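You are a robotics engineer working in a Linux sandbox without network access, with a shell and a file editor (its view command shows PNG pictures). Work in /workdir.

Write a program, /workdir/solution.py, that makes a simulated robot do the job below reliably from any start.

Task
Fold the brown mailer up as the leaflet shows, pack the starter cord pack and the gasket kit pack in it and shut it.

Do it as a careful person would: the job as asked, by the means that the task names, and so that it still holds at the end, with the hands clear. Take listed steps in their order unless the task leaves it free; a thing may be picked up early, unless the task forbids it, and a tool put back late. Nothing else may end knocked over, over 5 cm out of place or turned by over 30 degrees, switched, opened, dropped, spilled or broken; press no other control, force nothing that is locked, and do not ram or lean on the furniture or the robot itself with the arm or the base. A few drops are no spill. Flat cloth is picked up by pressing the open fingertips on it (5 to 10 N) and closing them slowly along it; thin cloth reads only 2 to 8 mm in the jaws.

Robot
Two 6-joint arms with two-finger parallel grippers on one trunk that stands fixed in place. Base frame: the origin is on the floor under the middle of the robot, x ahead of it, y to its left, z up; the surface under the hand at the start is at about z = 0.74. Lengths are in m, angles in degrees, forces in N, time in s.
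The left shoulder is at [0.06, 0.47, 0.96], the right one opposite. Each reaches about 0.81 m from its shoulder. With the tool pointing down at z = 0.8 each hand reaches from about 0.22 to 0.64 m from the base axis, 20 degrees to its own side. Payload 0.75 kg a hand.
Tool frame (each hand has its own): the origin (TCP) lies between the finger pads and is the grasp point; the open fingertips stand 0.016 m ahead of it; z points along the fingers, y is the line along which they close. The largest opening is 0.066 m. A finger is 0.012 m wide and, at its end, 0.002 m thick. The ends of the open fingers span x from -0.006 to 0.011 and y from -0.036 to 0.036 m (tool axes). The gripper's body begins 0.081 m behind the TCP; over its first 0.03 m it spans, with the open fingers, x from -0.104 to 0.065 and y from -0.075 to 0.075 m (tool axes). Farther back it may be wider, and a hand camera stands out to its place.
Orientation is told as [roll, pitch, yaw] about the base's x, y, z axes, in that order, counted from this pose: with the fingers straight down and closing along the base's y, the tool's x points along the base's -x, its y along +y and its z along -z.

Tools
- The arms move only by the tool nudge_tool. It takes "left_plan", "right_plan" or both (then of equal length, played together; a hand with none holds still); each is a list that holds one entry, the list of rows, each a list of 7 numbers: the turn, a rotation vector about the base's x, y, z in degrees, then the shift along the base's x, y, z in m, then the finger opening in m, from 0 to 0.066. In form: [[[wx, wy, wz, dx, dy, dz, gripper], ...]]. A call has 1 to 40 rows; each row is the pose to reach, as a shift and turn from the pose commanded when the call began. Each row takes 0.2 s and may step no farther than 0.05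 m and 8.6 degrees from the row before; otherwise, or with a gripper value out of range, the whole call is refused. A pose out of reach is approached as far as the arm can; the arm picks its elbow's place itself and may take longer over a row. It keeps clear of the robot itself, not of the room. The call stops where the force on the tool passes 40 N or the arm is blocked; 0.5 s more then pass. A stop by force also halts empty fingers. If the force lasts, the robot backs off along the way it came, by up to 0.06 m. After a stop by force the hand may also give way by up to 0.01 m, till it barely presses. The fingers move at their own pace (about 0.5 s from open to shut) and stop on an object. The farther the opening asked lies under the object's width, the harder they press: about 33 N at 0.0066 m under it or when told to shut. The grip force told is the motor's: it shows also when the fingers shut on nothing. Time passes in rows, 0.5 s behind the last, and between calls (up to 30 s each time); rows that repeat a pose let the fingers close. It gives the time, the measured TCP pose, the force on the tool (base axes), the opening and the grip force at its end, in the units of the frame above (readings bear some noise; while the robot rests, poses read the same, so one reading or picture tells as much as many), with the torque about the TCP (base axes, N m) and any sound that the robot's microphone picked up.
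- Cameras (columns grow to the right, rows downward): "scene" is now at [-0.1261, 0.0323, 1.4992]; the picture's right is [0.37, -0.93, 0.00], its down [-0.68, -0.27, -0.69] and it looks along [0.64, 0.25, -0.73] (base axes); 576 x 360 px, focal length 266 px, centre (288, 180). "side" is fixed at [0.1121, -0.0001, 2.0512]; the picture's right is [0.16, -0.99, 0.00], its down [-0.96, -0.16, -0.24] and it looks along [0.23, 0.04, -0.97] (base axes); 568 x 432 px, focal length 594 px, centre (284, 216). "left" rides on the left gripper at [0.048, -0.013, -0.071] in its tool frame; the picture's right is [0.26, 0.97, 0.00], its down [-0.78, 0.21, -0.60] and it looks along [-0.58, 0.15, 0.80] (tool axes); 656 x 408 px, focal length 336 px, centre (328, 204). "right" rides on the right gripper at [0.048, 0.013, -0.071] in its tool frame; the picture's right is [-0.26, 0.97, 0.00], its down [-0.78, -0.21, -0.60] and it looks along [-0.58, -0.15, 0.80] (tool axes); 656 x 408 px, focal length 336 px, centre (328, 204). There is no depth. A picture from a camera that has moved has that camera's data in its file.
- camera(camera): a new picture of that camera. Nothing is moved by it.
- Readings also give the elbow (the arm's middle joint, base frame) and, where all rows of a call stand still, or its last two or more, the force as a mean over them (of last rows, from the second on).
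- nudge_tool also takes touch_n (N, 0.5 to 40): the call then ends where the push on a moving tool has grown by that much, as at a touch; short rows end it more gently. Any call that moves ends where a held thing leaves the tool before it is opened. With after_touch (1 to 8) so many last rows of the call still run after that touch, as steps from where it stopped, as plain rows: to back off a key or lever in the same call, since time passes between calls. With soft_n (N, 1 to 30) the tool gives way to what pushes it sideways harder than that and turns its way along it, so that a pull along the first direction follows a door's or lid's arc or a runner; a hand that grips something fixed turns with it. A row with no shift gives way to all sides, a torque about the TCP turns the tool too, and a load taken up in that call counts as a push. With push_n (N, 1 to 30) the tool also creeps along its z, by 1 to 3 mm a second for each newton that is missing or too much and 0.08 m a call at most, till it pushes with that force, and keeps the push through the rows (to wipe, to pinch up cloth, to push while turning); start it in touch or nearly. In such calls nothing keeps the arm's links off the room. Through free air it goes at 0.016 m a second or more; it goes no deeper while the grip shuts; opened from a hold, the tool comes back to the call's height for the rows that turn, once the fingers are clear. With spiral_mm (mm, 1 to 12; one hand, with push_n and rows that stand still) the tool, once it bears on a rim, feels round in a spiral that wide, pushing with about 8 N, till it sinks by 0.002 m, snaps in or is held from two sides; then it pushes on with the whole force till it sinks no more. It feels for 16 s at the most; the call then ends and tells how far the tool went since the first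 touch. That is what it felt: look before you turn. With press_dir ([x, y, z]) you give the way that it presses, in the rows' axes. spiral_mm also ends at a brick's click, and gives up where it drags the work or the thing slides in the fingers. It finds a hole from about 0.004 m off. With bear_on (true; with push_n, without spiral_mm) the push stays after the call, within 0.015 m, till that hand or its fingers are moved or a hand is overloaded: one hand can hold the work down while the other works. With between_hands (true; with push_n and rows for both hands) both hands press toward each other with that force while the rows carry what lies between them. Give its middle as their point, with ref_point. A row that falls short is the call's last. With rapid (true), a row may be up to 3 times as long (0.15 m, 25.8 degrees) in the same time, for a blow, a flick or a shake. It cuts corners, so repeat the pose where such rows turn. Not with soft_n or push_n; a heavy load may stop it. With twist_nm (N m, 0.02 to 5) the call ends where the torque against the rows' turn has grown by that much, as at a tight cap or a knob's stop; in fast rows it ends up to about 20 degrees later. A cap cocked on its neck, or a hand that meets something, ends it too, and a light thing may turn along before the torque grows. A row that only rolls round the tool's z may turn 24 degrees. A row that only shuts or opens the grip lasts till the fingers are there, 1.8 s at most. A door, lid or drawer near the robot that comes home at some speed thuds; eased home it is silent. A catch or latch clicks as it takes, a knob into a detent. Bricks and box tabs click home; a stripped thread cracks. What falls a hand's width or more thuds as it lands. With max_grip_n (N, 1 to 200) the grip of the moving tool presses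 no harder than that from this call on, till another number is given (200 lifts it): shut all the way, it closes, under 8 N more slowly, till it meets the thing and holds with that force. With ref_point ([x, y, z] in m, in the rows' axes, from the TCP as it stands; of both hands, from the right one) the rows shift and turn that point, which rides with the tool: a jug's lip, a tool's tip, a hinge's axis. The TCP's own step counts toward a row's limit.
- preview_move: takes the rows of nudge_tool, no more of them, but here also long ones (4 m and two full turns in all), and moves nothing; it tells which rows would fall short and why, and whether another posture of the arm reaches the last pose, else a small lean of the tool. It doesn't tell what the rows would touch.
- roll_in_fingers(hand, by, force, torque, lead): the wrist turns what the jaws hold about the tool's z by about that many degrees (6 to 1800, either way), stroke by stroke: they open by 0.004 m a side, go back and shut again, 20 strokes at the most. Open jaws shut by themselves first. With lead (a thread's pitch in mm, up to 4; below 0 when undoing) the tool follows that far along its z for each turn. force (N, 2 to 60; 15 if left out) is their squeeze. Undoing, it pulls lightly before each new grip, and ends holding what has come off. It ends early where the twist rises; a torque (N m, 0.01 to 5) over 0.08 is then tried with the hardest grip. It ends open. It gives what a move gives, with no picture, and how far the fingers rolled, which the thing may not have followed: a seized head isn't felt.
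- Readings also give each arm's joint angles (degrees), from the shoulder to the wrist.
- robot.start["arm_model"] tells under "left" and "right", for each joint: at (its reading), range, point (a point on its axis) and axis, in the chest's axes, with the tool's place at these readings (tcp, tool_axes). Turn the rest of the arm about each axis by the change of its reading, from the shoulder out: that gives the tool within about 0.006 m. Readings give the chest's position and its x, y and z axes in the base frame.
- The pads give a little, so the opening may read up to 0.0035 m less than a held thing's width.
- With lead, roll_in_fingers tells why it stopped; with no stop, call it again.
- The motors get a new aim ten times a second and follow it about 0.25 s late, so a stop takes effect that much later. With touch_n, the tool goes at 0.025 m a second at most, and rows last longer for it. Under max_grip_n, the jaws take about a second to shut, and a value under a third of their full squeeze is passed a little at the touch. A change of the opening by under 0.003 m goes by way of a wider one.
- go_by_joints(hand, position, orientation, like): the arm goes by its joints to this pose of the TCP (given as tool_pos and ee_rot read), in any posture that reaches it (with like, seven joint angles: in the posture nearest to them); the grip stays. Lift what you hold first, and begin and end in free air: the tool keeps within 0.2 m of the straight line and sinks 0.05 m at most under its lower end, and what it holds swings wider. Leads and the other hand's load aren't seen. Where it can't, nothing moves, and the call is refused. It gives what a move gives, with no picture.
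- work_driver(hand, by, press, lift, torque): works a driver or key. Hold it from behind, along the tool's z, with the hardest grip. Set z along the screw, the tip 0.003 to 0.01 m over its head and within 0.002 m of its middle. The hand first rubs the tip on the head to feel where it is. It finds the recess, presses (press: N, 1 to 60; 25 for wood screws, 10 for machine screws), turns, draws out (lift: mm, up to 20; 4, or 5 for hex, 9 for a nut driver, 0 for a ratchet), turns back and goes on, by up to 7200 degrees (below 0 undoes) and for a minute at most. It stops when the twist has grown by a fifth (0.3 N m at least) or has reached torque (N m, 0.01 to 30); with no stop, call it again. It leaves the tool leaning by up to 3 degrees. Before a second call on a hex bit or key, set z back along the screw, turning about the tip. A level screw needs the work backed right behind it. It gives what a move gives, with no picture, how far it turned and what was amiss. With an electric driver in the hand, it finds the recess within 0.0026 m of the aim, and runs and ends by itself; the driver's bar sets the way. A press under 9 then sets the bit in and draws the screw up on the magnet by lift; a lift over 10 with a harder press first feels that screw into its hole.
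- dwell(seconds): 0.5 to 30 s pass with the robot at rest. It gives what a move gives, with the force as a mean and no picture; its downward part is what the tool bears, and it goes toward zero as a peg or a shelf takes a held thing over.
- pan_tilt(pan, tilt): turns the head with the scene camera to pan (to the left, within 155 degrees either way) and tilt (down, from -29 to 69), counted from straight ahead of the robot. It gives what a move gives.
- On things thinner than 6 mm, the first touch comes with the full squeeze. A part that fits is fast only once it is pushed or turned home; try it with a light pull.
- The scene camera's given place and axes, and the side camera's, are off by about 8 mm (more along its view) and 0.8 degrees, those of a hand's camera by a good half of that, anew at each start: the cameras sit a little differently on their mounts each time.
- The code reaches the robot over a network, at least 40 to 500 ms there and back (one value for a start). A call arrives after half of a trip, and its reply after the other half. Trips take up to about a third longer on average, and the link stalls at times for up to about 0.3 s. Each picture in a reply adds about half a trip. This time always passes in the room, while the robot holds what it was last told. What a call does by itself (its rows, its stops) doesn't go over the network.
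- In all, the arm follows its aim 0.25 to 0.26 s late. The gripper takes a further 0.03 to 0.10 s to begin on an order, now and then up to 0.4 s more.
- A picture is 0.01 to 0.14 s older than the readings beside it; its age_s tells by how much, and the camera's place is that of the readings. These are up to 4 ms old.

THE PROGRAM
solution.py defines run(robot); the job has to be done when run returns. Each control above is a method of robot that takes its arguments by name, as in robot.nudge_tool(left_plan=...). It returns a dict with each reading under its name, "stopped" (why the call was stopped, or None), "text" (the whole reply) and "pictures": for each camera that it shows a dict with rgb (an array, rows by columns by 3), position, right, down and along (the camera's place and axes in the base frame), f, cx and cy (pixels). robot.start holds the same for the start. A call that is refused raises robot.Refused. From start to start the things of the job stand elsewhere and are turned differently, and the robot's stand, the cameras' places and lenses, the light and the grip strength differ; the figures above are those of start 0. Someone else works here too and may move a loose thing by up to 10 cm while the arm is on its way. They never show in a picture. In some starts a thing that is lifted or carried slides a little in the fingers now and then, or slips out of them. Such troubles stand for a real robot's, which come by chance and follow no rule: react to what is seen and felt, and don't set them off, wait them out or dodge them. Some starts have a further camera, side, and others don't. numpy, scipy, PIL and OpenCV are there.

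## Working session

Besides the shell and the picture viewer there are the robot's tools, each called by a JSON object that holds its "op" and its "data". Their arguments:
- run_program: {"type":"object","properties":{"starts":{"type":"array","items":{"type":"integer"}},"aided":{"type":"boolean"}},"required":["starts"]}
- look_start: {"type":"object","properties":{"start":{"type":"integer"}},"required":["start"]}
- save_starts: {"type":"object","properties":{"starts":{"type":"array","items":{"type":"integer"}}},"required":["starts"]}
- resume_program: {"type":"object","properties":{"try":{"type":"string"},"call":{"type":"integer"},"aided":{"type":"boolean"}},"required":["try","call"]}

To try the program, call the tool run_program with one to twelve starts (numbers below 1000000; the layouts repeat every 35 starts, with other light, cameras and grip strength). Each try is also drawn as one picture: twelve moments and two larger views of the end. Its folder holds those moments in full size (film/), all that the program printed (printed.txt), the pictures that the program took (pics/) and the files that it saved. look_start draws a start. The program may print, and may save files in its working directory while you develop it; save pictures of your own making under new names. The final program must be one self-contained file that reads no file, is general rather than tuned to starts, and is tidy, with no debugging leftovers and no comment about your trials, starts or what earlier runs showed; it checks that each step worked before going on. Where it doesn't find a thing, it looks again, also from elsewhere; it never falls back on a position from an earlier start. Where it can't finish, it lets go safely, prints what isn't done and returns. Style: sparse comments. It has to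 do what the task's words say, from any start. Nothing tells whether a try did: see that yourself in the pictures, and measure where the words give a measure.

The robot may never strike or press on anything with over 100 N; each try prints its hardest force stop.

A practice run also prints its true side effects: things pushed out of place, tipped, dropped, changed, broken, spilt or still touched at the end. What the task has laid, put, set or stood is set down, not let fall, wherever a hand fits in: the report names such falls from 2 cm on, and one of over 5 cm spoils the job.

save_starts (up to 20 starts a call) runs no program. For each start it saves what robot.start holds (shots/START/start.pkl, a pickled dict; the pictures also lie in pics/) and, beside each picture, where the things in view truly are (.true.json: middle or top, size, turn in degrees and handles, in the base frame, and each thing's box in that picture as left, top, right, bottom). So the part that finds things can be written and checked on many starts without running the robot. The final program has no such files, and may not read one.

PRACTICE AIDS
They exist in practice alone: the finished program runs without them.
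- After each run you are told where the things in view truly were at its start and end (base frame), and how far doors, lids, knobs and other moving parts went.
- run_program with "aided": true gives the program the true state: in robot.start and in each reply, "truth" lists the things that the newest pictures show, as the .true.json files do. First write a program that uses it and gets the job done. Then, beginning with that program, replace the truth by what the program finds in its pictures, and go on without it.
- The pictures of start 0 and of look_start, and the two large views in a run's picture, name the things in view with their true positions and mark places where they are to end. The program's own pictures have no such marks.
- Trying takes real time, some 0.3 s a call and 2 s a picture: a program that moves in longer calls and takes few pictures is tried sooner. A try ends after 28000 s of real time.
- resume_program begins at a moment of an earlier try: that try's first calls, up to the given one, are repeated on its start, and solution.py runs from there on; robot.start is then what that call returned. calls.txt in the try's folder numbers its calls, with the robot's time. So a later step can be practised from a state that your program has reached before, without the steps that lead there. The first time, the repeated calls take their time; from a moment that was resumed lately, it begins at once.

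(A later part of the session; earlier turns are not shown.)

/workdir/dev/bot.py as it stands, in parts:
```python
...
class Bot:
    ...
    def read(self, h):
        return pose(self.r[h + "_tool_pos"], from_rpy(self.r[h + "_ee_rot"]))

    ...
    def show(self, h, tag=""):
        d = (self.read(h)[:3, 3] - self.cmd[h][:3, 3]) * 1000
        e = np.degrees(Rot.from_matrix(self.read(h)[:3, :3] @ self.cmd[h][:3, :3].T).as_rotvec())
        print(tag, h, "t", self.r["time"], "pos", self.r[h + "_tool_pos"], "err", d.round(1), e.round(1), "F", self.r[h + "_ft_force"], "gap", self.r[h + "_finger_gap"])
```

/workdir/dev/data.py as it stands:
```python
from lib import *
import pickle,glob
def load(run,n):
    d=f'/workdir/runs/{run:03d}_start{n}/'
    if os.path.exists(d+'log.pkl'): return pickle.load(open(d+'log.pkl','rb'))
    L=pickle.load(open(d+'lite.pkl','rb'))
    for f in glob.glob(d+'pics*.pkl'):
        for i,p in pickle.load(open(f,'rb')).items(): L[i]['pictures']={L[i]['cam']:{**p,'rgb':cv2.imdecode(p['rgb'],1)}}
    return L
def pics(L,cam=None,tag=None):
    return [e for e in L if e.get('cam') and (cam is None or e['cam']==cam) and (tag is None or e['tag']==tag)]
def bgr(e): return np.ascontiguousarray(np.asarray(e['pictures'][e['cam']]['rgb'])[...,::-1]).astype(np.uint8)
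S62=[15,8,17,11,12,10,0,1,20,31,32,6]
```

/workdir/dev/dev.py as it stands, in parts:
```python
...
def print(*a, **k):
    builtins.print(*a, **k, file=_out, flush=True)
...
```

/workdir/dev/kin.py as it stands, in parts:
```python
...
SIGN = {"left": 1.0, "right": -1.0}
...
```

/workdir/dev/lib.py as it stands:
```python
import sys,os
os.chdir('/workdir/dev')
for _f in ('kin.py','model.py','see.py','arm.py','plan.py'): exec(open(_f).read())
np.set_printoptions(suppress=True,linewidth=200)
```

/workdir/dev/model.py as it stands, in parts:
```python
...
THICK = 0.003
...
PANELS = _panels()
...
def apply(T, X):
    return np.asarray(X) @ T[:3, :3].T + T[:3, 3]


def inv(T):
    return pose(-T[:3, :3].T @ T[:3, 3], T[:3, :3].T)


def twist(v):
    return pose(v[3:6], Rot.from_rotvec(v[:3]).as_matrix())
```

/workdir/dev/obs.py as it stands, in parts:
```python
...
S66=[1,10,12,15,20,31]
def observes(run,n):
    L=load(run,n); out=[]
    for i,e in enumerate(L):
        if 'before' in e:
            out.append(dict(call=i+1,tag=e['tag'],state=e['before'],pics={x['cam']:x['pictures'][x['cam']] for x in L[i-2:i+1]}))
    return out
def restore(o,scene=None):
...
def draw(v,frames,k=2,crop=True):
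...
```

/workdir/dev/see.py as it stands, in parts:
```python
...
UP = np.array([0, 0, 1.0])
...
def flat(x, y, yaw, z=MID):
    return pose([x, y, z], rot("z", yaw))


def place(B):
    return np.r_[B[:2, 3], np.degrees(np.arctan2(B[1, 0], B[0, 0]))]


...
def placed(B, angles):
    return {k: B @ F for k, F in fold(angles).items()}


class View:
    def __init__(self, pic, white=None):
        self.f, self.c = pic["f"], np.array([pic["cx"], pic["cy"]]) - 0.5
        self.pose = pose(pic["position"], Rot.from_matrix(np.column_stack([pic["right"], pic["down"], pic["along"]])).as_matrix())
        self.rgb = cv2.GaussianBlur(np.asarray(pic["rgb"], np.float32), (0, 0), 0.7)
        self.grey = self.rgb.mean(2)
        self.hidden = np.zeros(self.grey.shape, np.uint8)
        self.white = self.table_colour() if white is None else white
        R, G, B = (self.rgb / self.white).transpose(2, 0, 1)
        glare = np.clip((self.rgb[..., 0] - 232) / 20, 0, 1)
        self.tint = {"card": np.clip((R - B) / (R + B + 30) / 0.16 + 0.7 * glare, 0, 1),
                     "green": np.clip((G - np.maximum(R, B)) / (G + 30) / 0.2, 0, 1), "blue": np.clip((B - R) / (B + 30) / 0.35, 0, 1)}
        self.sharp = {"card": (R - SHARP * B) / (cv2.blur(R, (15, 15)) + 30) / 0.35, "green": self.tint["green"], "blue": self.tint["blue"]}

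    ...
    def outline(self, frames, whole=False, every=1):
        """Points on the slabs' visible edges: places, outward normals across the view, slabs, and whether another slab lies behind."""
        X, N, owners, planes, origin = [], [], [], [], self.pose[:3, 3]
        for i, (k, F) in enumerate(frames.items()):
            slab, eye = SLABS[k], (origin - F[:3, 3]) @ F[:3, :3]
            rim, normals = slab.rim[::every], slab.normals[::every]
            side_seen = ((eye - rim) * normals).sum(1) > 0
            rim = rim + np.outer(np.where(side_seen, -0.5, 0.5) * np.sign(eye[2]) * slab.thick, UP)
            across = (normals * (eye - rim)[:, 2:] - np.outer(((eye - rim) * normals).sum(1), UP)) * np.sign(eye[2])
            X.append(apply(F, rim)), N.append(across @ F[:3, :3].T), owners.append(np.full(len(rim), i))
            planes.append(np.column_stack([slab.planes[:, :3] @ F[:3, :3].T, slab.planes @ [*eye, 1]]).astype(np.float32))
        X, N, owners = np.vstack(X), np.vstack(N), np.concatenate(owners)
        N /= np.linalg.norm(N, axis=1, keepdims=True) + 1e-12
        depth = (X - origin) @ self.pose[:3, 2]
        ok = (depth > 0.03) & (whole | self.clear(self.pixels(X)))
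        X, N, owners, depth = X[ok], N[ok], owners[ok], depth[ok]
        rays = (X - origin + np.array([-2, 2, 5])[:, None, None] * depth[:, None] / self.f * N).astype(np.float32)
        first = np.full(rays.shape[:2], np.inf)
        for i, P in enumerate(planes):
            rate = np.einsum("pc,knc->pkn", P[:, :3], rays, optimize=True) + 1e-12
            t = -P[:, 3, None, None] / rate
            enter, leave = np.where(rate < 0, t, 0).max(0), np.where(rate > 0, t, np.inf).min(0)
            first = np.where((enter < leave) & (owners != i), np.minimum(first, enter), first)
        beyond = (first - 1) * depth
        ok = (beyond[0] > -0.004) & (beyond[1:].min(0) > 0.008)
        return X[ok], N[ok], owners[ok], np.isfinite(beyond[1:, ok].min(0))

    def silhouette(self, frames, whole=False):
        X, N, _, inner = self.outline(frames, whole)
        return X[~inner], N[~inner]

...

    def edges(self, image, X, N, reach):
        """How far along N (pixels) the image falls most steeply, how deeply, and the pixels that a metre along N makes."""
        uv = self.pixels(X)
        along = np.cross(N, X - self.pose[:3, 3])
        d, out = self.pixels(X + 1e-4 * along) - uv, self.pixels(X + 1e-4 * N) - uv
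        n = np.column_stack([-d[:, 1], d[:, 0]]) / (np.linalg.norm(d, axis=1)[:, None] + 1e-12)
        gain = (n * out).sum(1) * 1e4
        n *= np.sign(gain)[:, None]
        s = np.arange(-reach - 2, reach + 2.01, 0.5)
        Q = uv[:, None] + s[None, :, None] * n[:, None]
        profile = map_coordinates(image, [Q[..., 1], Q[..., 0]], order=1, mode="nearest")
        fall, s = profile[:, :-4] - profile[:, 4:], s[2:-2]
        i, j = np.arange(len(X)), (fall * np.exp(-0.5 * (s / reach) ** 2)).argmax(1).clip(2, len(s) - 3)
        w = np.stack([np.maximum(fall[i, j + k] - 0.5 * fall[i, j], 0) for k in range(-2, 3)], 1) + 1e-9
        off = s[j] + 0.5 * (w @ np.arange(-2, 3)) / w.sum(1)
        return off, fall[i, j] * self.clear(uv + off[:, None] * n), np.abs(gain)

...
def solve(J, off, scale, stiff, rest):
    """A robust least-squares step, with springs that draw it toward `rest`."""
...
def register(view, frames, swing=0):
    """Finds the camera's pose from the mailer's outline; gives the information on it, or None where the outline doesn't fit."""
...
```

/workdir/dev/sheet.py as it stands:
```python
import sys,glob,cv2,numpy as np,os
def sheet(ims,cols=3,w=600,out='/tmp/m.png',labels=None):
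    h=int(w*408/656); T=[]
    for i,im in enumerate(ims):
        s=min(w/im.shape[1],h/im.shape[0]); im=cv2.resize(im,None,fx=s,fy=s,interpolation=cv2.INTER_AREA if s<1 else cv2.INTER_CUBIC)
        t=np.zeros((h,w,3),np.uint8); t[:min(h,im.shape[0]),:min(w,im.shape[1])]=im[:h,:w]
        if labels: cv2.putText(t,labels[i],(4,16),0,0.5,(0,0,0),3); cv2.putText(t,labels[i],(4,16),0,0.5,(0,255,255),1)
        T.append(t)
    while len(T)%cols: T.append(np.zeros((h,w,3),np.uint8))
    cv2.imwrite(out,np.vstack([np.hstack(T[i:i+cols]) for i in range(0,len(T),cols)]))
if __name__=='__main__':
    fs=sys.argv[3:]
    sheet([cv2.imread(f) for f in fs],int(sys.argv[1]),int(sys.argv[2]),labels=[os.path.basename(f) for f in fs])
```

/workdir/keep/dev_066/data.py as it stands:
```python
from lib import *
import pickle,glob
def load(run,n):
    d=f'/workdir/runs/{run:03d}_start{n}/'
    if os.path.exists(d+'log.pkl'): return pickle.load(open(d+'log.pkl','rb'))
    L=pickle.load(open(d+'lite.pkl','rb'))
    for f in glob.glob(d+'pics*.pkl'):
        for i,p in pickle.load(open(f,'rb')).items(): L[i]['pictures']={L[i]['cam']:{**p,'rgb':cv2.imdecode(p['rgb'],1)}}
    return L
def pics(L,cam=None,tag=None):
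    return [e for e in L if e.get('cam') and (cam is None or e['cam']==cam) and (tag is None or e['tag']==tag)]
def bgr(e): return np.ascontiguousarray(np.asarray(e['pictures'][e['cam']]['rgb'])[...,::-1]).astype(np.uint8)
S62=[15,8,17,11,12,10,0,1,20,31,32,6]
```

View /tmp/m.png

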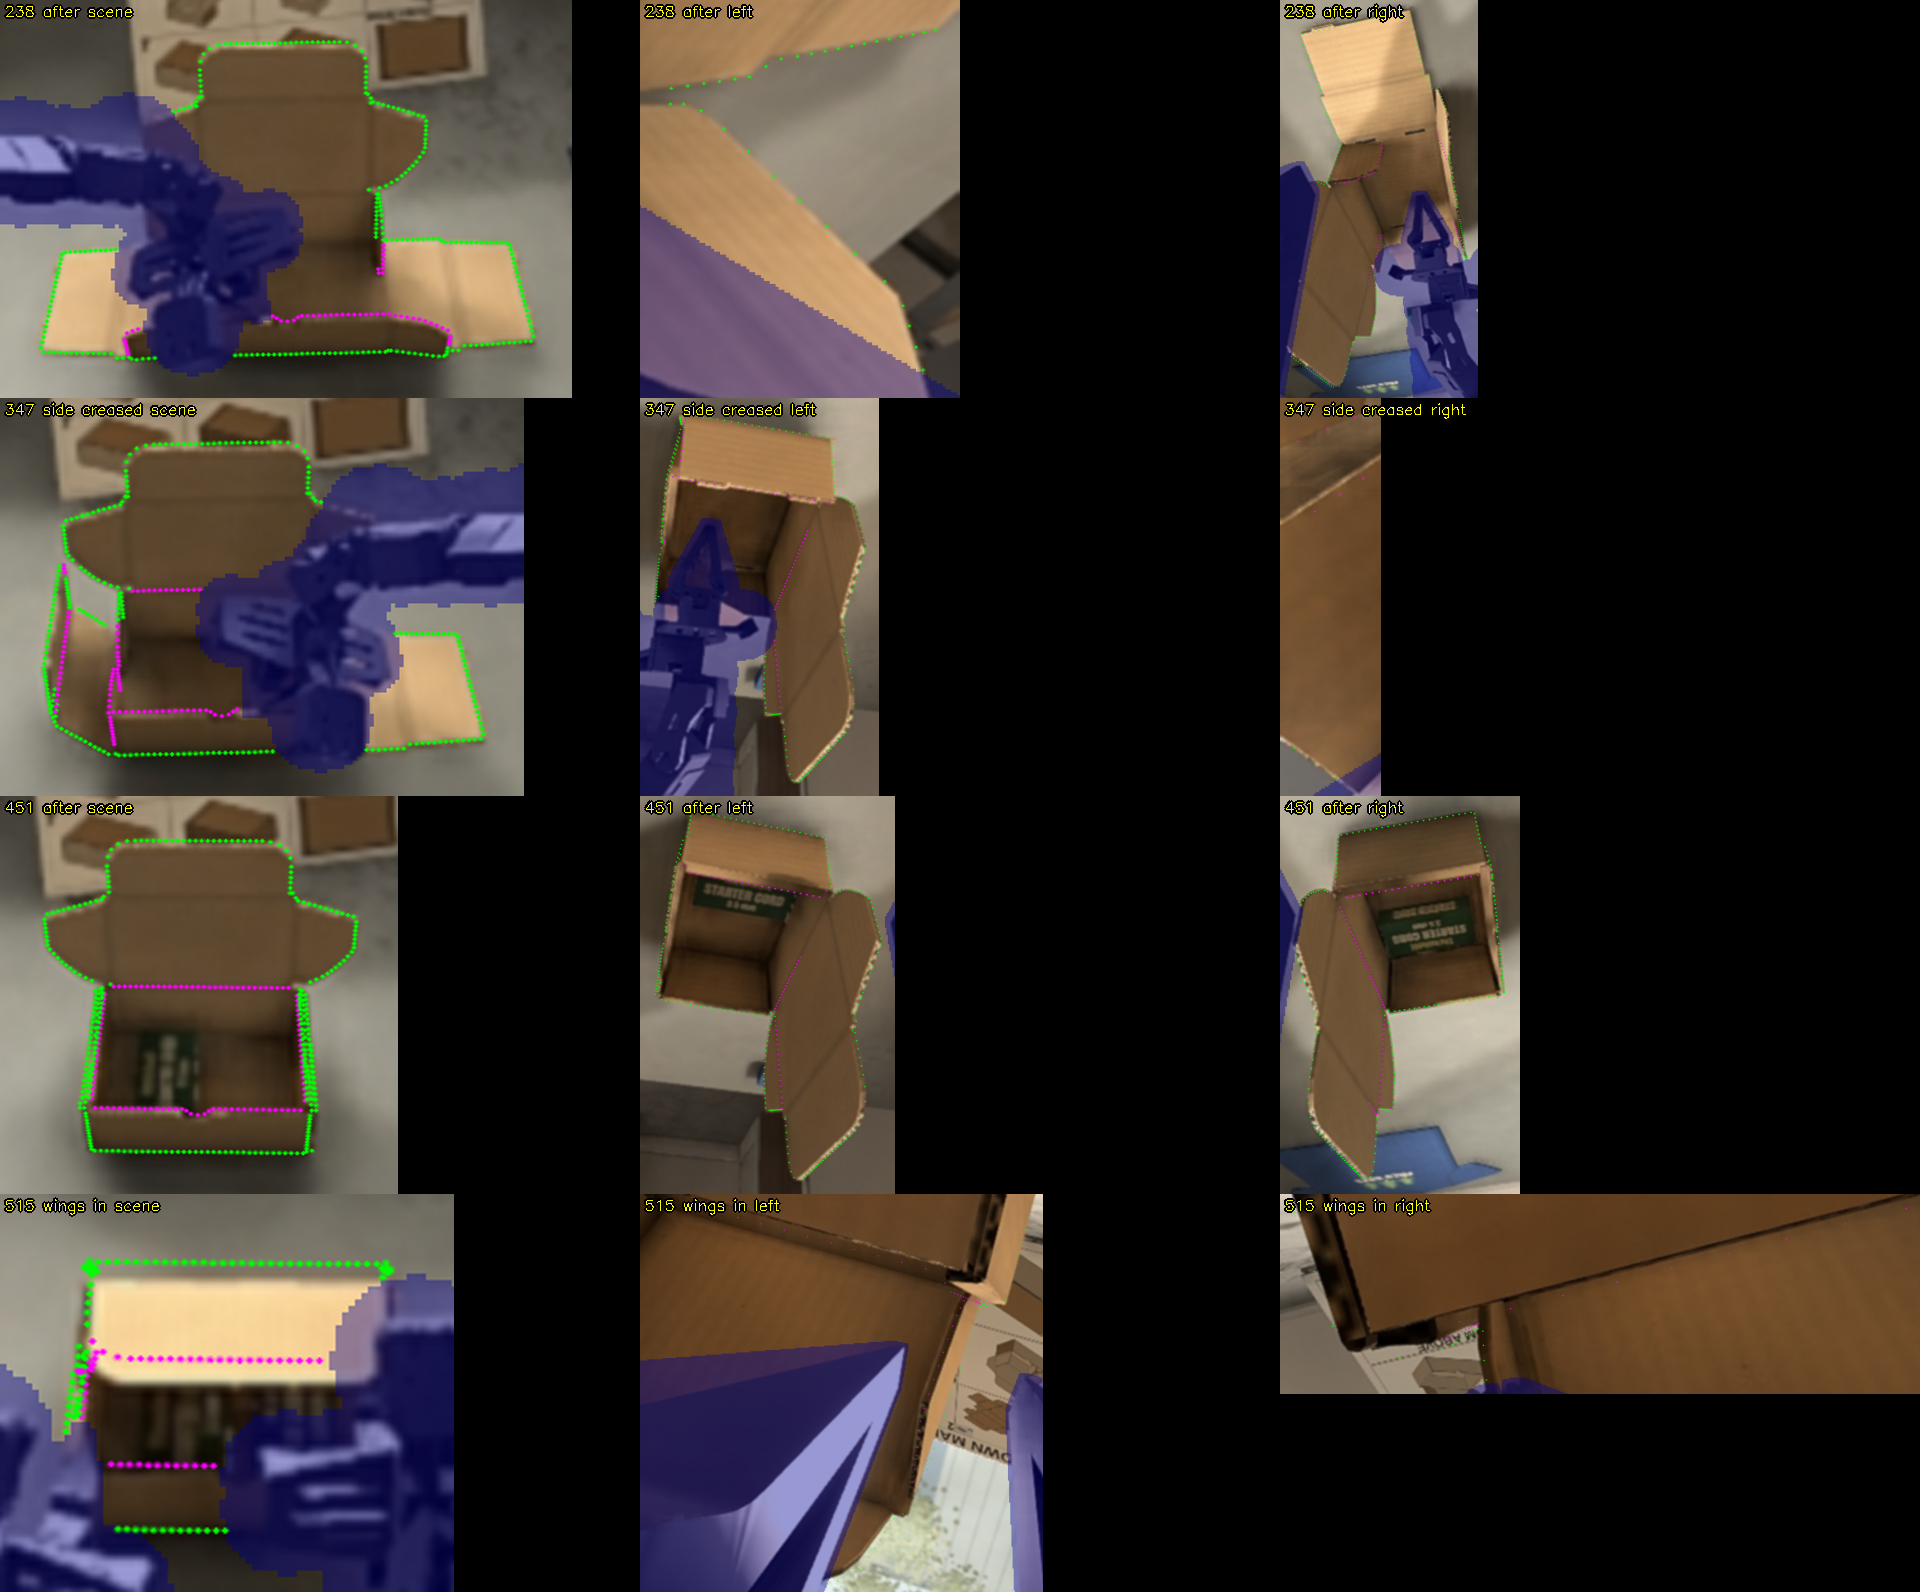

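```bash
cd /workdir/dev; for n in 1 10 12 15 20 31; do echo $n; grep -A30 "shut the lid" ../runs/066_start$n/out.txt | grep -E "eased l|left wing|OBS (wi|ov|as|tu|af)" | cut -c1-150; done; cat > t61.py <<'EOF'
from obs import *
for n in S66:
    for o in observes(66,n):
        if o['tag'] in('wings in','over lid','astride','tucked') or o['call']>540 and o['tag']=='after':
            J,A,R,T=pickle.loads(o['state']); print(n,o['call'],o['tag'],{k:(T['A'][k],o['call']-T['fresh'][k]) for k in('back','lid','tuck','wingL','wingR')},T['tilt'])
EOF
python3 t61.py
```

```text
1
#509 eased l tip (-6,83,83) push (1,-1,-1) F15 g4 box(5,0,-0) wingL=87 wingR=87 
#511 left wing l tip (-53,94,85) push (-2,0,1) F12 g26 box(4,0,-0) lid=38 
#515 OBS wings in (396,2,-1) 
#523 OBS over lid (397,2,-1) back=89
#526 left wing r tip (-59,-89,81) push (1,1,0) F13 g26 box(-1,-1,1)  
#534 OBS astride (396,1,-0) 
#539 OBS tucked (398,1,-0) 
#550 OBS after (396,0,-0) 
10
#529 eased l tip (-5,83,84) push (0,-0,-1) F11 g4 box(5,0,-0) wingL=87 wingR=87 
#531 left wing l tip (-52,95,86) push (-1,-1,0) F11 g26 box(4,0,1) lid=38 
#535 OBS wings in (393,4,1) 
#543 OBS over lid (394,4,1) back=88
#546 left wing r tip (-57,-90,82) push (0,1,0) F12 g27 box(-1,0,0)  
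#554 OBS astride (392,4,1) 
#559 OBS tucked (395,3,-0) lid=71 wingL=89
#570 OBS after (393,3,1) 
12
#491 eased l tip (-5,84,84) push (1,-1,-1) F12 g4 box(6,1,0) wingL=87 wingR=87 
#493 left wing l tip (-53,95,85) push (1,-1,0) F13 g26 box(6,1,0) lid=38 
#497 OBS wings in (398,8,-2) 
#505 OBS over lid (398,8,-1) back=89
#508 left wing r tip (-58,-88,79) push (-1,0,2) F12 g26 box(0,0,0)  
#516 OBS astride (397,8,-1) 
#521 OBS tucked (401,7,-2) tuck=100
#532 OBS after (397,7,-1) 
15
#508 eased l tip (-6,83,83) push (-0,0,-1) F13 g4 box(4,0,-0) wingL=87 wingR=87 
#510 left wing l tip (-53,94,85) push (-1,0,1) F11 g26 box(4,0,-0) lid=39 
#514 OBS wings in (393,4,-0) 
#522 OBS over lid (393,4,1) back=88
#525 left wing r tip (-58,-87,82) push (-0,-0,1) F12 g27 box(-0,-1,-0)  
#533 OBS astride (392,3,1) 
#538 OBS tucked (392,3,2) lid=73 wingL=89
#549 OBS after (391,3,2) 
20
#508 eased l tip (-6,84,83) push (1,-1,-1) F13 g4 box(3,-0,-0) wingL=87 wingR=87 
#510 left wing l tip (-53,94,85) push (0,-0,0) F10 g26 box(3,-0,1) lid=38 
#514 OBS wings in (394,4,1) 
#522 OBS over lid (394,4,1) back=88
#525 left wing r tip (-57,-87,83) push (-1,-1,1) F13 g26 box(-1,0,-0)  
#533 OBS astride (392,3,1) 
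#538 OBS tucked (394,3,1) wingR=89
#549 OBS after (392,3,1) 
31
#550 eased l tip (-6,83,84) push (1,-0,-1) F14 g4 box(4,-1,0) lid=37 wingL=87 wingR=87 
#552 left wing l tip (-54,93,86) push (0,-0,0) F12 g26 box(4,-1,0)  
#556 OBS wings in (394,8,-2) 
#564 OBS over lid (394,8,-2) back=89
#567 left wing r tip (-58,-88,81) push (-0,0,1) F13 g25 box(0,-0,0)  
#575 OBS astride (393,8,-2) 
#580 OBS tucked (396,8,-2) 
#591 OBS after (395,8,-2) 
1 515 wings in {'back': (85.9, 18), 'lid': (38.4, 0), 'tuck': (57.8, 8), 'wingL': (87.2, 0), 'wingR': (87.3, 0)} 0
1 523 over lid {'back': (89.1, 0), 'lid': (38.5, 0), 'tuck': (57.8, 0), 'wingL': (87.2, 0), 'wingR': (87.3, 0)} 0
1 534 astride {'back': (89.2, 0), 'lid': (37.7, 0), 'tuck': (65.2, 0), 'wingL': (87.1, 0), 'wingR': (87.2, 0)} 0
1 539 tucked {'back': (89.8, 0), 'lid': (68.9, 0), 'tuck': (101.3, 0), 'wingL': (88.5, 0), 'wingR': (88.5, 0)} 0
1 550 after {'back': (89.8, 6), 'lid': (92.6, 0), 'tuck': (86.7, 6), 'wingL': (89.0, 0), 'wingR': (89.0, 1)} 0
10 535 wings in {'back': (85.8, 18), 'lid': (38.5, 0), 'tuck': (57.9, 1), 'wingL': (87.1, 0), 'wingR': (87.2, 0)} 0
10 543 over lid {'back': (88.5, 0), 'lid': (38.6, 0), 'tuck': (57.9, 0), 'wingL': (87.1, 0), 'wingR': (87.2, 0)} 0
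10 554 astride {'back': (88.6, 0), 'lid': (37.5, 0), 'tuck': (64.0, 0), 'wingL': (87.0, 0), 'wingR': (87.1, 0)} 0
10 559 tucked {'back': (89.6, 0), 'lid': (71.1, 0), 'tuck': (99.1, 0), 'wingL': (88.6, 0), 'wingR': (88.6, 0)} 0
10 570 after {'back': (89.6, 6), 'lid': (92.9, 0), 'tuck': (86.5, 6), 'wingL': (89.0, 0), 'wingR': (89.0, 0)} 0
12 497 wings in {'back': (85.6, 18), 'lid': (37.8, 0), 'tuck': (58.0, 8), 'wingL': (87.0, 0), 'wingR': (87.2, 0)} 0
12 505 over lid {'back': (88.9, 0), 'lid': (37.9, 0), 'tuck': (57.9, 0), 'wingL': (87.0, 0), 'wingR': (87.3, 0)} 0
12 516 astride {'back': (89.0, 0), 'lid': (37.2, 0), 'tuck': (65.6, 0), 'wingL': (87.0, 0), 'wingR': (87.1, 0)} 0
12 521 tucked {'back': (90.2, 0), 'lid': (70.8, 0), 'tuck': (99.6, 0), 'wingL': (88.6, 0), 'wingR': (88.6, 0)} 0
15 514 wings in {'back': (86.0, 18), 'lid': (39.1, 0), 'tuck': (57.1, 1), 'wingL': (87.2, 0), 'wingR': (87.3, 0)} 0
15 522 over lid {'back': (88.5, 0), 'lid': (39.1, 0), 'tuck': (57.1, 0), 'wingL': (87.2, 0), 'wingR': (87.4, 0)} 0
15 533 astride {'back': (88.6, 0), 'lid': (37.7, 0), 'tuck': (63.4, 0), 'wingL': (87.0, 0), 'wingR': (87.1, 0)} 0
15 538 tucked {'back': (89.2, 0), 'lid': (72.7, 0), 'tuck': (98.5, 0), 'wingL': (88.6, 0), 'wingR': (88.6, 0)} 0
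15 549 after {'back': (89.2, 6), 'lid': (93.2, 0), 'tuck': (86.1, 6), 'wingL': (89.0, 0), 'wingR': (89.0, 0)} 0
20 514 wings in {'back': (85.8, 18), 'lid': (38.2, 0), 'tuck': (57.5, 8), 'wingL': (87.1, 0), 'wingR': (87.2, 0)} 0
20 522 over lid {'back': (88.4, 0), 'lid': (38.2, 0), 'tuck': (57.5, 0), 'wingL': (87.1, 0), 'wingR': (87.4, 0)} 0
20 533 astride {'back': (88.6, 0), 'lid': (37.0, 0), 'tuck': (62.9, 0), 'wingL': (86.9, 0), 'wingR': (87.0, 0)} 0
20 538 tucked {'back': (89.2, 0), 'lid': (71.4, 0), 'tuck': (98.7, 0), 'wingL': (88.6, 0), 'wingR': (88.6, 0)} 0
20 549 after {'back': (89.1, 6), 'lid': (93.3, 0), 'tuck': (86.0, 6), 'wingL': (89.0, 0), 'wingR': (89.0, 0)} 0
31 556 wings in {'back': (85.9, 18), 'lid': (37.3, 0), 'tuck': (57.4, 2), 'wingL': (87.0, 0), 'wingR': (87.2, 0)} 0
31 564 over lid {'back': (88.9, 0), 'lid': (37.3, 0), 'tuck': (57.4, 0), 'wingL': (87.0, 0), 'wingR': (87.6, 0)} 0
31 575 astride {'back': (89.1, 0), 'lid': (36.2, 0), 'tuck': (63.7, 0), 'wingL': (86.9, 0), 'wingR': (86.9, 0)} 0
31 580 tucked {'back': (89.6, 0), 'lid': (71.6, 0), 'tuck': (99.1, 0), 'wingL': (88.6, 0), 'wingR': (88.6, 0)} 0
31 591 after {'back': (89.5, 6), 'lid': (92.9, 1), 'tuck': (86.5, 6), 'wingL': (89.0, 0), 'wingR': (89.0, 0)} 0
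```

```bash
cd /workdir/dev; python3 - <<'EOF'
s=open('see.py').read()
a=s.index('        rays = (X - origin + np.array([-2, 2, 5])'); b=s.index('    def silhouette(')
s=s[:a]+'''        px = depth / self.f
        rays = (X - origin + np.array([-px, np.minimum(2 * px, 0.0015), 2.5 * px, 5 * px])[..., None] * N).astype(np.float32)
        first = np.full(rays.shape[:2], 9.0)
        for i, P in enumerate(planes):
            rate = (P[:, :3] @ rays.reshape(-1, 3).T).reshape(len(P), *first.shape) + 1e-12
            t = -P[:, 3, None, None] / rate
            enter, leave = np.where(rate < 0, t, 0).max(0), np.where(rate > 0, t, 9).min(0)
            first = np.where((enter < leave) & (owners != i), np.minimum(first, enter), first)
        face = np.array([P[-1] for P in planes])[owners]
        off_plane = np.abs(first * (rays * face[:, :3]).sum(2) + face[:, 3] + THICK / 2)
        gap = (first == 9) | ((first - 1) * depth > 0.006) & (off_plane > 0.005)
        ok = ((first[0] - 1) * depth > -0.004) & gap[1:].all(0)
        return X[ok], N[ok], owners[ok], (first[1:, ok] < 9).any(0)

'''+s[b:]
s=s.replace('''    def edges(self, image, X, N, reach):
        """How far along N (pixels) the image falls most steeply, how deeply, and the pixels that a metre along N makes."""''','''    def edges(self, image, X, N, reach, signed=True):
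        """How far along N (pixels) the image falls (or changes) most steeply, how deeply, and the pixels that a metre along N makes."""''')
s=s.replace('''        fall, s = profile[:, :-4] - profile[:, 4:], s[2:-2]
''','''        fall, s = profile[:, :-4] - profile[:, 4:], s[2:-2]
        fall = fall if signed else np.abs(fall)
''')
s=s.replace('''        self.sharp = {"card"''','''        self.shade = np.log(self.grey + 20)
        self.sharp = {"card"''')
open('see.py','w').write(s)
EOF
cat > track.py <<'EOF'


HINGES = [k for k in PANELS if k != "base"]


def lineage(k):
    return [k] + lineage(PANELS[k][0]) if k else []


MOVED_BY = np.array([[h in lineage(k) for h in HINGES] for k in PANELS])


def measure(view, frames, tolerance, least, every=1):
    """The mailer's visible edge points, and how far off (pixels) and how clearly the picture shows each."""
    X, N, owners, inner = view.outline(frames, every=every)
    if len(X) < 5:
        return None
    px = view.f / np.median(apply(inv(view.pose), X)[:, 2])
    reach = float(np.clip(np.ceil(tolerance * px), least, 25))
    off, height, gain = view.edges(view.sharp["card"], X, N, reach)
    clarity = height / 0.25
    if inner.any():
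        off[inner], height, _ = view.edges(view.shade, X[inner], N[inner], reach, False)
        clarity[inner] = height / 0.2
    return X, N, owners, inner, off, np.clip(2 * clarity - 0.6, 0, 1), gain, reach


def agreement(views, B, angles, tolerance=0.002, every=1):
    """For each panel, the length of its edges (in points) that the pictures bear out, and the length that should show."""
    found, due = np.zeros((2, len(PANELS)))
    for view in views:
        if seen := measure(view, placed(B, angles), tolerance, 2, every):
            _, _, owners, inner, off, clarity, gain, reach = seen
            w = np.minimum(gain * 0.0015, 1)
            found += np.bincount(owners, w * clarity * np.exp(-(off / reach) ** 2), len(PANELS))
            due += np.bincount(owners, w, len(PANELS))
    return found, due


def merit(views, B, angles, tolerance=0.002, every=1):
    found, due = agreement(views, B, angles, tolerance, every)
    return found.sum() - 0.4 * due.sum()


def refine(views, B, angles, doubt, tolerances=(0.008, 0.008, 0.005, 0.003, 0.002)):
    """Lays the mailer's edges on those in the pictures; doubt gives the degrees by which each crease may be off."""
    views = [copy.copy(v) for v in views]
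    homes, n = [v.pose for v in views], 3 + len(HINGES)
    x = start = np.r_[place(B), [angles[k] for k in HINGES], np.zeros(6 * len(views))]
    spread = np.r_[0.01, 0.01, 4, [doubt.get(k, DOUBT) for k in HINGES], np.concatenate([SLACK[v.camera in SIGN] for v in views])]
    for tolerance in tolerances:
        frames, rows, offs = placed(flat(*x[:3]), dict(zip(HINGES, x[3:]))), [], []
        axes = np.array([UP] + [frames[k][:3, :3] @ PANELS[k][2] for k in HINGES])
        pivots = np.array([frames["base"][:3, 3]] + [apply(frames[k], PANELS[k][1]) for k in HINGES])
        for i, view in enumerate(views):
            view.pose = homes[i] @ inv(twist(x[n + 6 * i:][:6]))
            if seen := measure(view, frames, tolerance, 2):
                X, N, owners, inner, off, clarity, gain, reach = seen
                g, W = N * gain[:, None], inv(view.pose)
                J = np.zeros((len(X), len(x)))
                J[:, :2] = g[:, :2]
                J[:, 2:n] = np.radians(np.einsum("phc,pc->ph", np.cross(axes, X[:, None] - pivots), g))
                J[:, 3:n] *= MOVED_BY[owners]
                J[:, n + 6 * i:][:, :6] = np.hstack([np.cross(apply(W, X), g @ W[:3, :3].T), g @ W[:3, :3].T])
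                w = np.sqrt(clarity * np.minimum(gain * 0.0015, 1) * np.where(inner, INNER, 1))
                rows.append(np.column_stack([J, off, w * NOISE / reach, np.full(len(X), 0.3 * reach)]))
        if rows:
            A = np.vstack(rows)
            x = x + solve(A[:, :-3] * A[:, -2:-1], A[:, -3] * A[:, -2], A[:, -1] * A[:, -2] + 1e-9, spread ** -2.0, start - x)
    return flat(*x[:3]), dict(zip(HINGES, x[3:])), views


DOUBT, INNER, NOISE = 0.7, 0.4, 1.5
SLACK = {True: [0.002] * 3 + [0.0006] * 3, False: [0.0008] * 3 + [0.0006] * 3}
EOF
sed -i "s/'see.py','arm.py'/'see.py','track.py','arm.py'/" lib.py
cat > t62.py <<'EOF'
from obs import *
import time
for a in sys.argv[2:]: exec(a)
for n in map(int,sys.argv[1].split(',')):
    O=observes(66,n); j,V,T=restore(O[0]); register(V[0],placed(j.B,{}),4); scene=V[0].pose
    for o in O:
        j,V,T=restore(o,scene); t=time.time()
        V=[v for v in V if v.camera=='scene' or SIGN[v.camera] not in j.holding]
        B,A,W=refine(V,T['Bc'],{k:T['A'].get(k,0) for k in HINGES},{k:10 for k in T['doubt']})
        f,d=agreement(W,B,A)
        print(n,o['call'],o['tag'].ljust(12),np.round(place(inv(T['Bc'])@B)*[1e3,1e3,1],1),'%.2f %3d'%(f.sum()/d.sum(),d.sum()),' '.join(f"{k}={T['A'].get(k,0):.0f}{A[k]-T['A'].get(k,0):+.1f}" for k in HINGES if abs(A[k]-T['A'].get(k,0))>1.5 or k in T['doubt']))
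EOF
time OMP_NUM_THREADS=1 python3 t62.py 1
```

```text
1 69 start        [-0.2 -0.4  0. ] 0.91 561 
1 74 over pack 1  [-0.1 -0.5  0. ] 0.93 318 
1 87 after        [-0.  -0.2  0. ] 0.90 570 
1 92 over pack -1 [-0.2 -0.2  0.1] 0.93 394 
1 105 after        [-0.1 -0.2  0.1] 0.91 568 
1 111 confirm      [-0.4 -0.2  0. ] 0.99 115 
1 123 after        [-0.1 -0.4 -0.3] 0.97 626 
1 128 confirm      [-0.6 -0.  -0.3] 0.95 364 
1 134 held         [ 0.1  0.7 -0.3] 0.96 301 
1 143 ear lifted   [ 0.1  0.9 -0.2] 0.92 178 fearL=23+2.1
1 160 after        [-0.  -0.6 -0.2] 0.91 704 front=86-1.9 fearL=-4+0.4
1 165 confirm      [ 0.1 -0.4 -0.2] 0.94 390 
1 171 held         [ 0.  -0.2 -0.2] 0.93 335 
1 180 ear lifted   [-0.3  0.3  0.1] 0.95 210 bearR=24+0.8
1 197 after        [-0.8  0.  -0.6] 0.92 695 back=86+0.2 bearR=1+2.0
1 202 confirm      [-0.2  0.1 -0.7] 0.89 512 
1 213 after        [-0.5  0.2 -0.3] 0.92 685 
1 218 confirm      [ 0.6 -0.1 -0.5] 0.88 403 
1 224 held inside  [ 1.1  0.2 -0.6] 0.85 328 
1 238 after        [ 0.1 -0.2 -0.5] 0.84 354 back=78+0.4 bearR=90-1.4
1 252 after        [ 0.6 -0.9 -0.4] 0.87 388 front=80+1.4 fearR=89+1.7
1 260 confirm      [ 1.1 -0.3  0.1] 0.85 417 
1 266 held inside  [1.  0.3 0.1] 0.86 336 
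1 280 after        [ 0.5 -0.6 -0.1] 0.86 369 back=76+0.2 bearL=92-1.5
1 294 after        [-0.3  0.1 -0.1] 0.87 406 front=79+0.6 fearL=89+1.8
1 306 after        [-0.1  0.2 -0.1] 0.88 402 front=87+0.8
1 318 after        [0.6 0.4 0.2] 0.91 400 back=86+0.2
1 327 side lifted  [ 0.4 -0.1 -0.3] 0.90 174 innerL=13-0.1
1 337 side stood   [-0.1 -0.6 -0.2] 0.90 407 outerL=42-0.5
1 347 side creased [-0.  -0.3 -0.2] 0.87 368 outerL=47-0.4
1 364 after        [ 0.5 -1.   0.4] 0.90 329 outerL=90-1.5
1 372 confirm      [ 0.4 -0.9 -0.1] 0.86 411 
1 378 held inside  [ 0.7 -0.1 -0.2] 0.88 368 
1 387 side lifted  [ 0.1  0.2 -0.1] 0.89 160 innerR=15+0.5
1 397 side stood   [ 0.2 -0.1 -0.7] 0.85 372 outerR=42-0.5
1 407 side creased [ 0.6  0.9 -0.7] 0.83 337 outerR=48-0.7
1 422 after        [ 1.5  2.  -1.1] 0.83 303 outerR=90-2.8
1 429 before pack  [ 0.4 -0.2 -0.5] 0.87 631 
1 434 over pack 1  [ 1.4  0.4 -0.7] 0.83 372 
1 442 carried 1    [ 1.3 -0.3 -0.7] 0.77 353 
1 451 after        [ 0.8 -0.1 -0. ] 0.87 630 
1 455 before pack  [ 0.9 -0.   0. ] 0.87 633 
1 460 over pack -1 [ 1.1 -1.3 -0. ] 0.88 355 
1 468 carried -1   [ 1.5 -0.2  0.2] 0.84 375 
1 477 after        [ 0.6  0.8 -0.7] 0.88 630 
1 482 confirm      [ 0.5  0.6 -0.6] 0.86 624 
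1 495 after        [0.8 0.  0.3] 0.72 669 tuck=58+0.7
1 503 confirm      [ 0.8  0.2 -0.1] 0.85 249 
1 515 wings in     [ 0.8  0.2 -0.5] 0.82 154 lid=38+4.9 tuck=58-1.3
1 523 over lid     [-0.4  0.3  0.5] 0.92 166 
1 534 astride      [-0.1  0.7 -0.2] 0.79 375 
1 539 tucked       [-0.3  0.4 -0.2] 0.87 290 
1 550 after        [-0.1  0.5  0.1] 0.88 483 lid=93-9.0 tuck=87-0.3 wingL=89+0.0 wingR=89+0.0
real	0m11.301s
user	0m10.290s
sys	0m0.880s
```

```bash
cd /workdir/dev; cat > t63.py <<'EOF'
from obs import *
ims=[];lab=[]
for a in sys.argv[1:]:
    n,c=map(int,a.split(':')); O=observes(66,n); j,V,T=restore(O[0]); register(V[0],placed(j.B,{}),4); scene=V[0].pose
    o=[o for o in O if o['call']==c][0]; j,V,T=restore(o,scene)
    B,A,W=refine(V,T['Bc'],{k:T['A'].get(k,0) for k in HINGES},{k:10 for k in T['doubt']})
    for v in W: ims.append(draw(v,placed(B,A),3)); lab.append(f"{a} {o['tag']} {v.camera}")
sheet(ims,3,640,labels=lab)
EOF
OMP_NUM_THREADS=1 python3 t63.py 1:495 1:550 1:422
```

```text
(no output)
```

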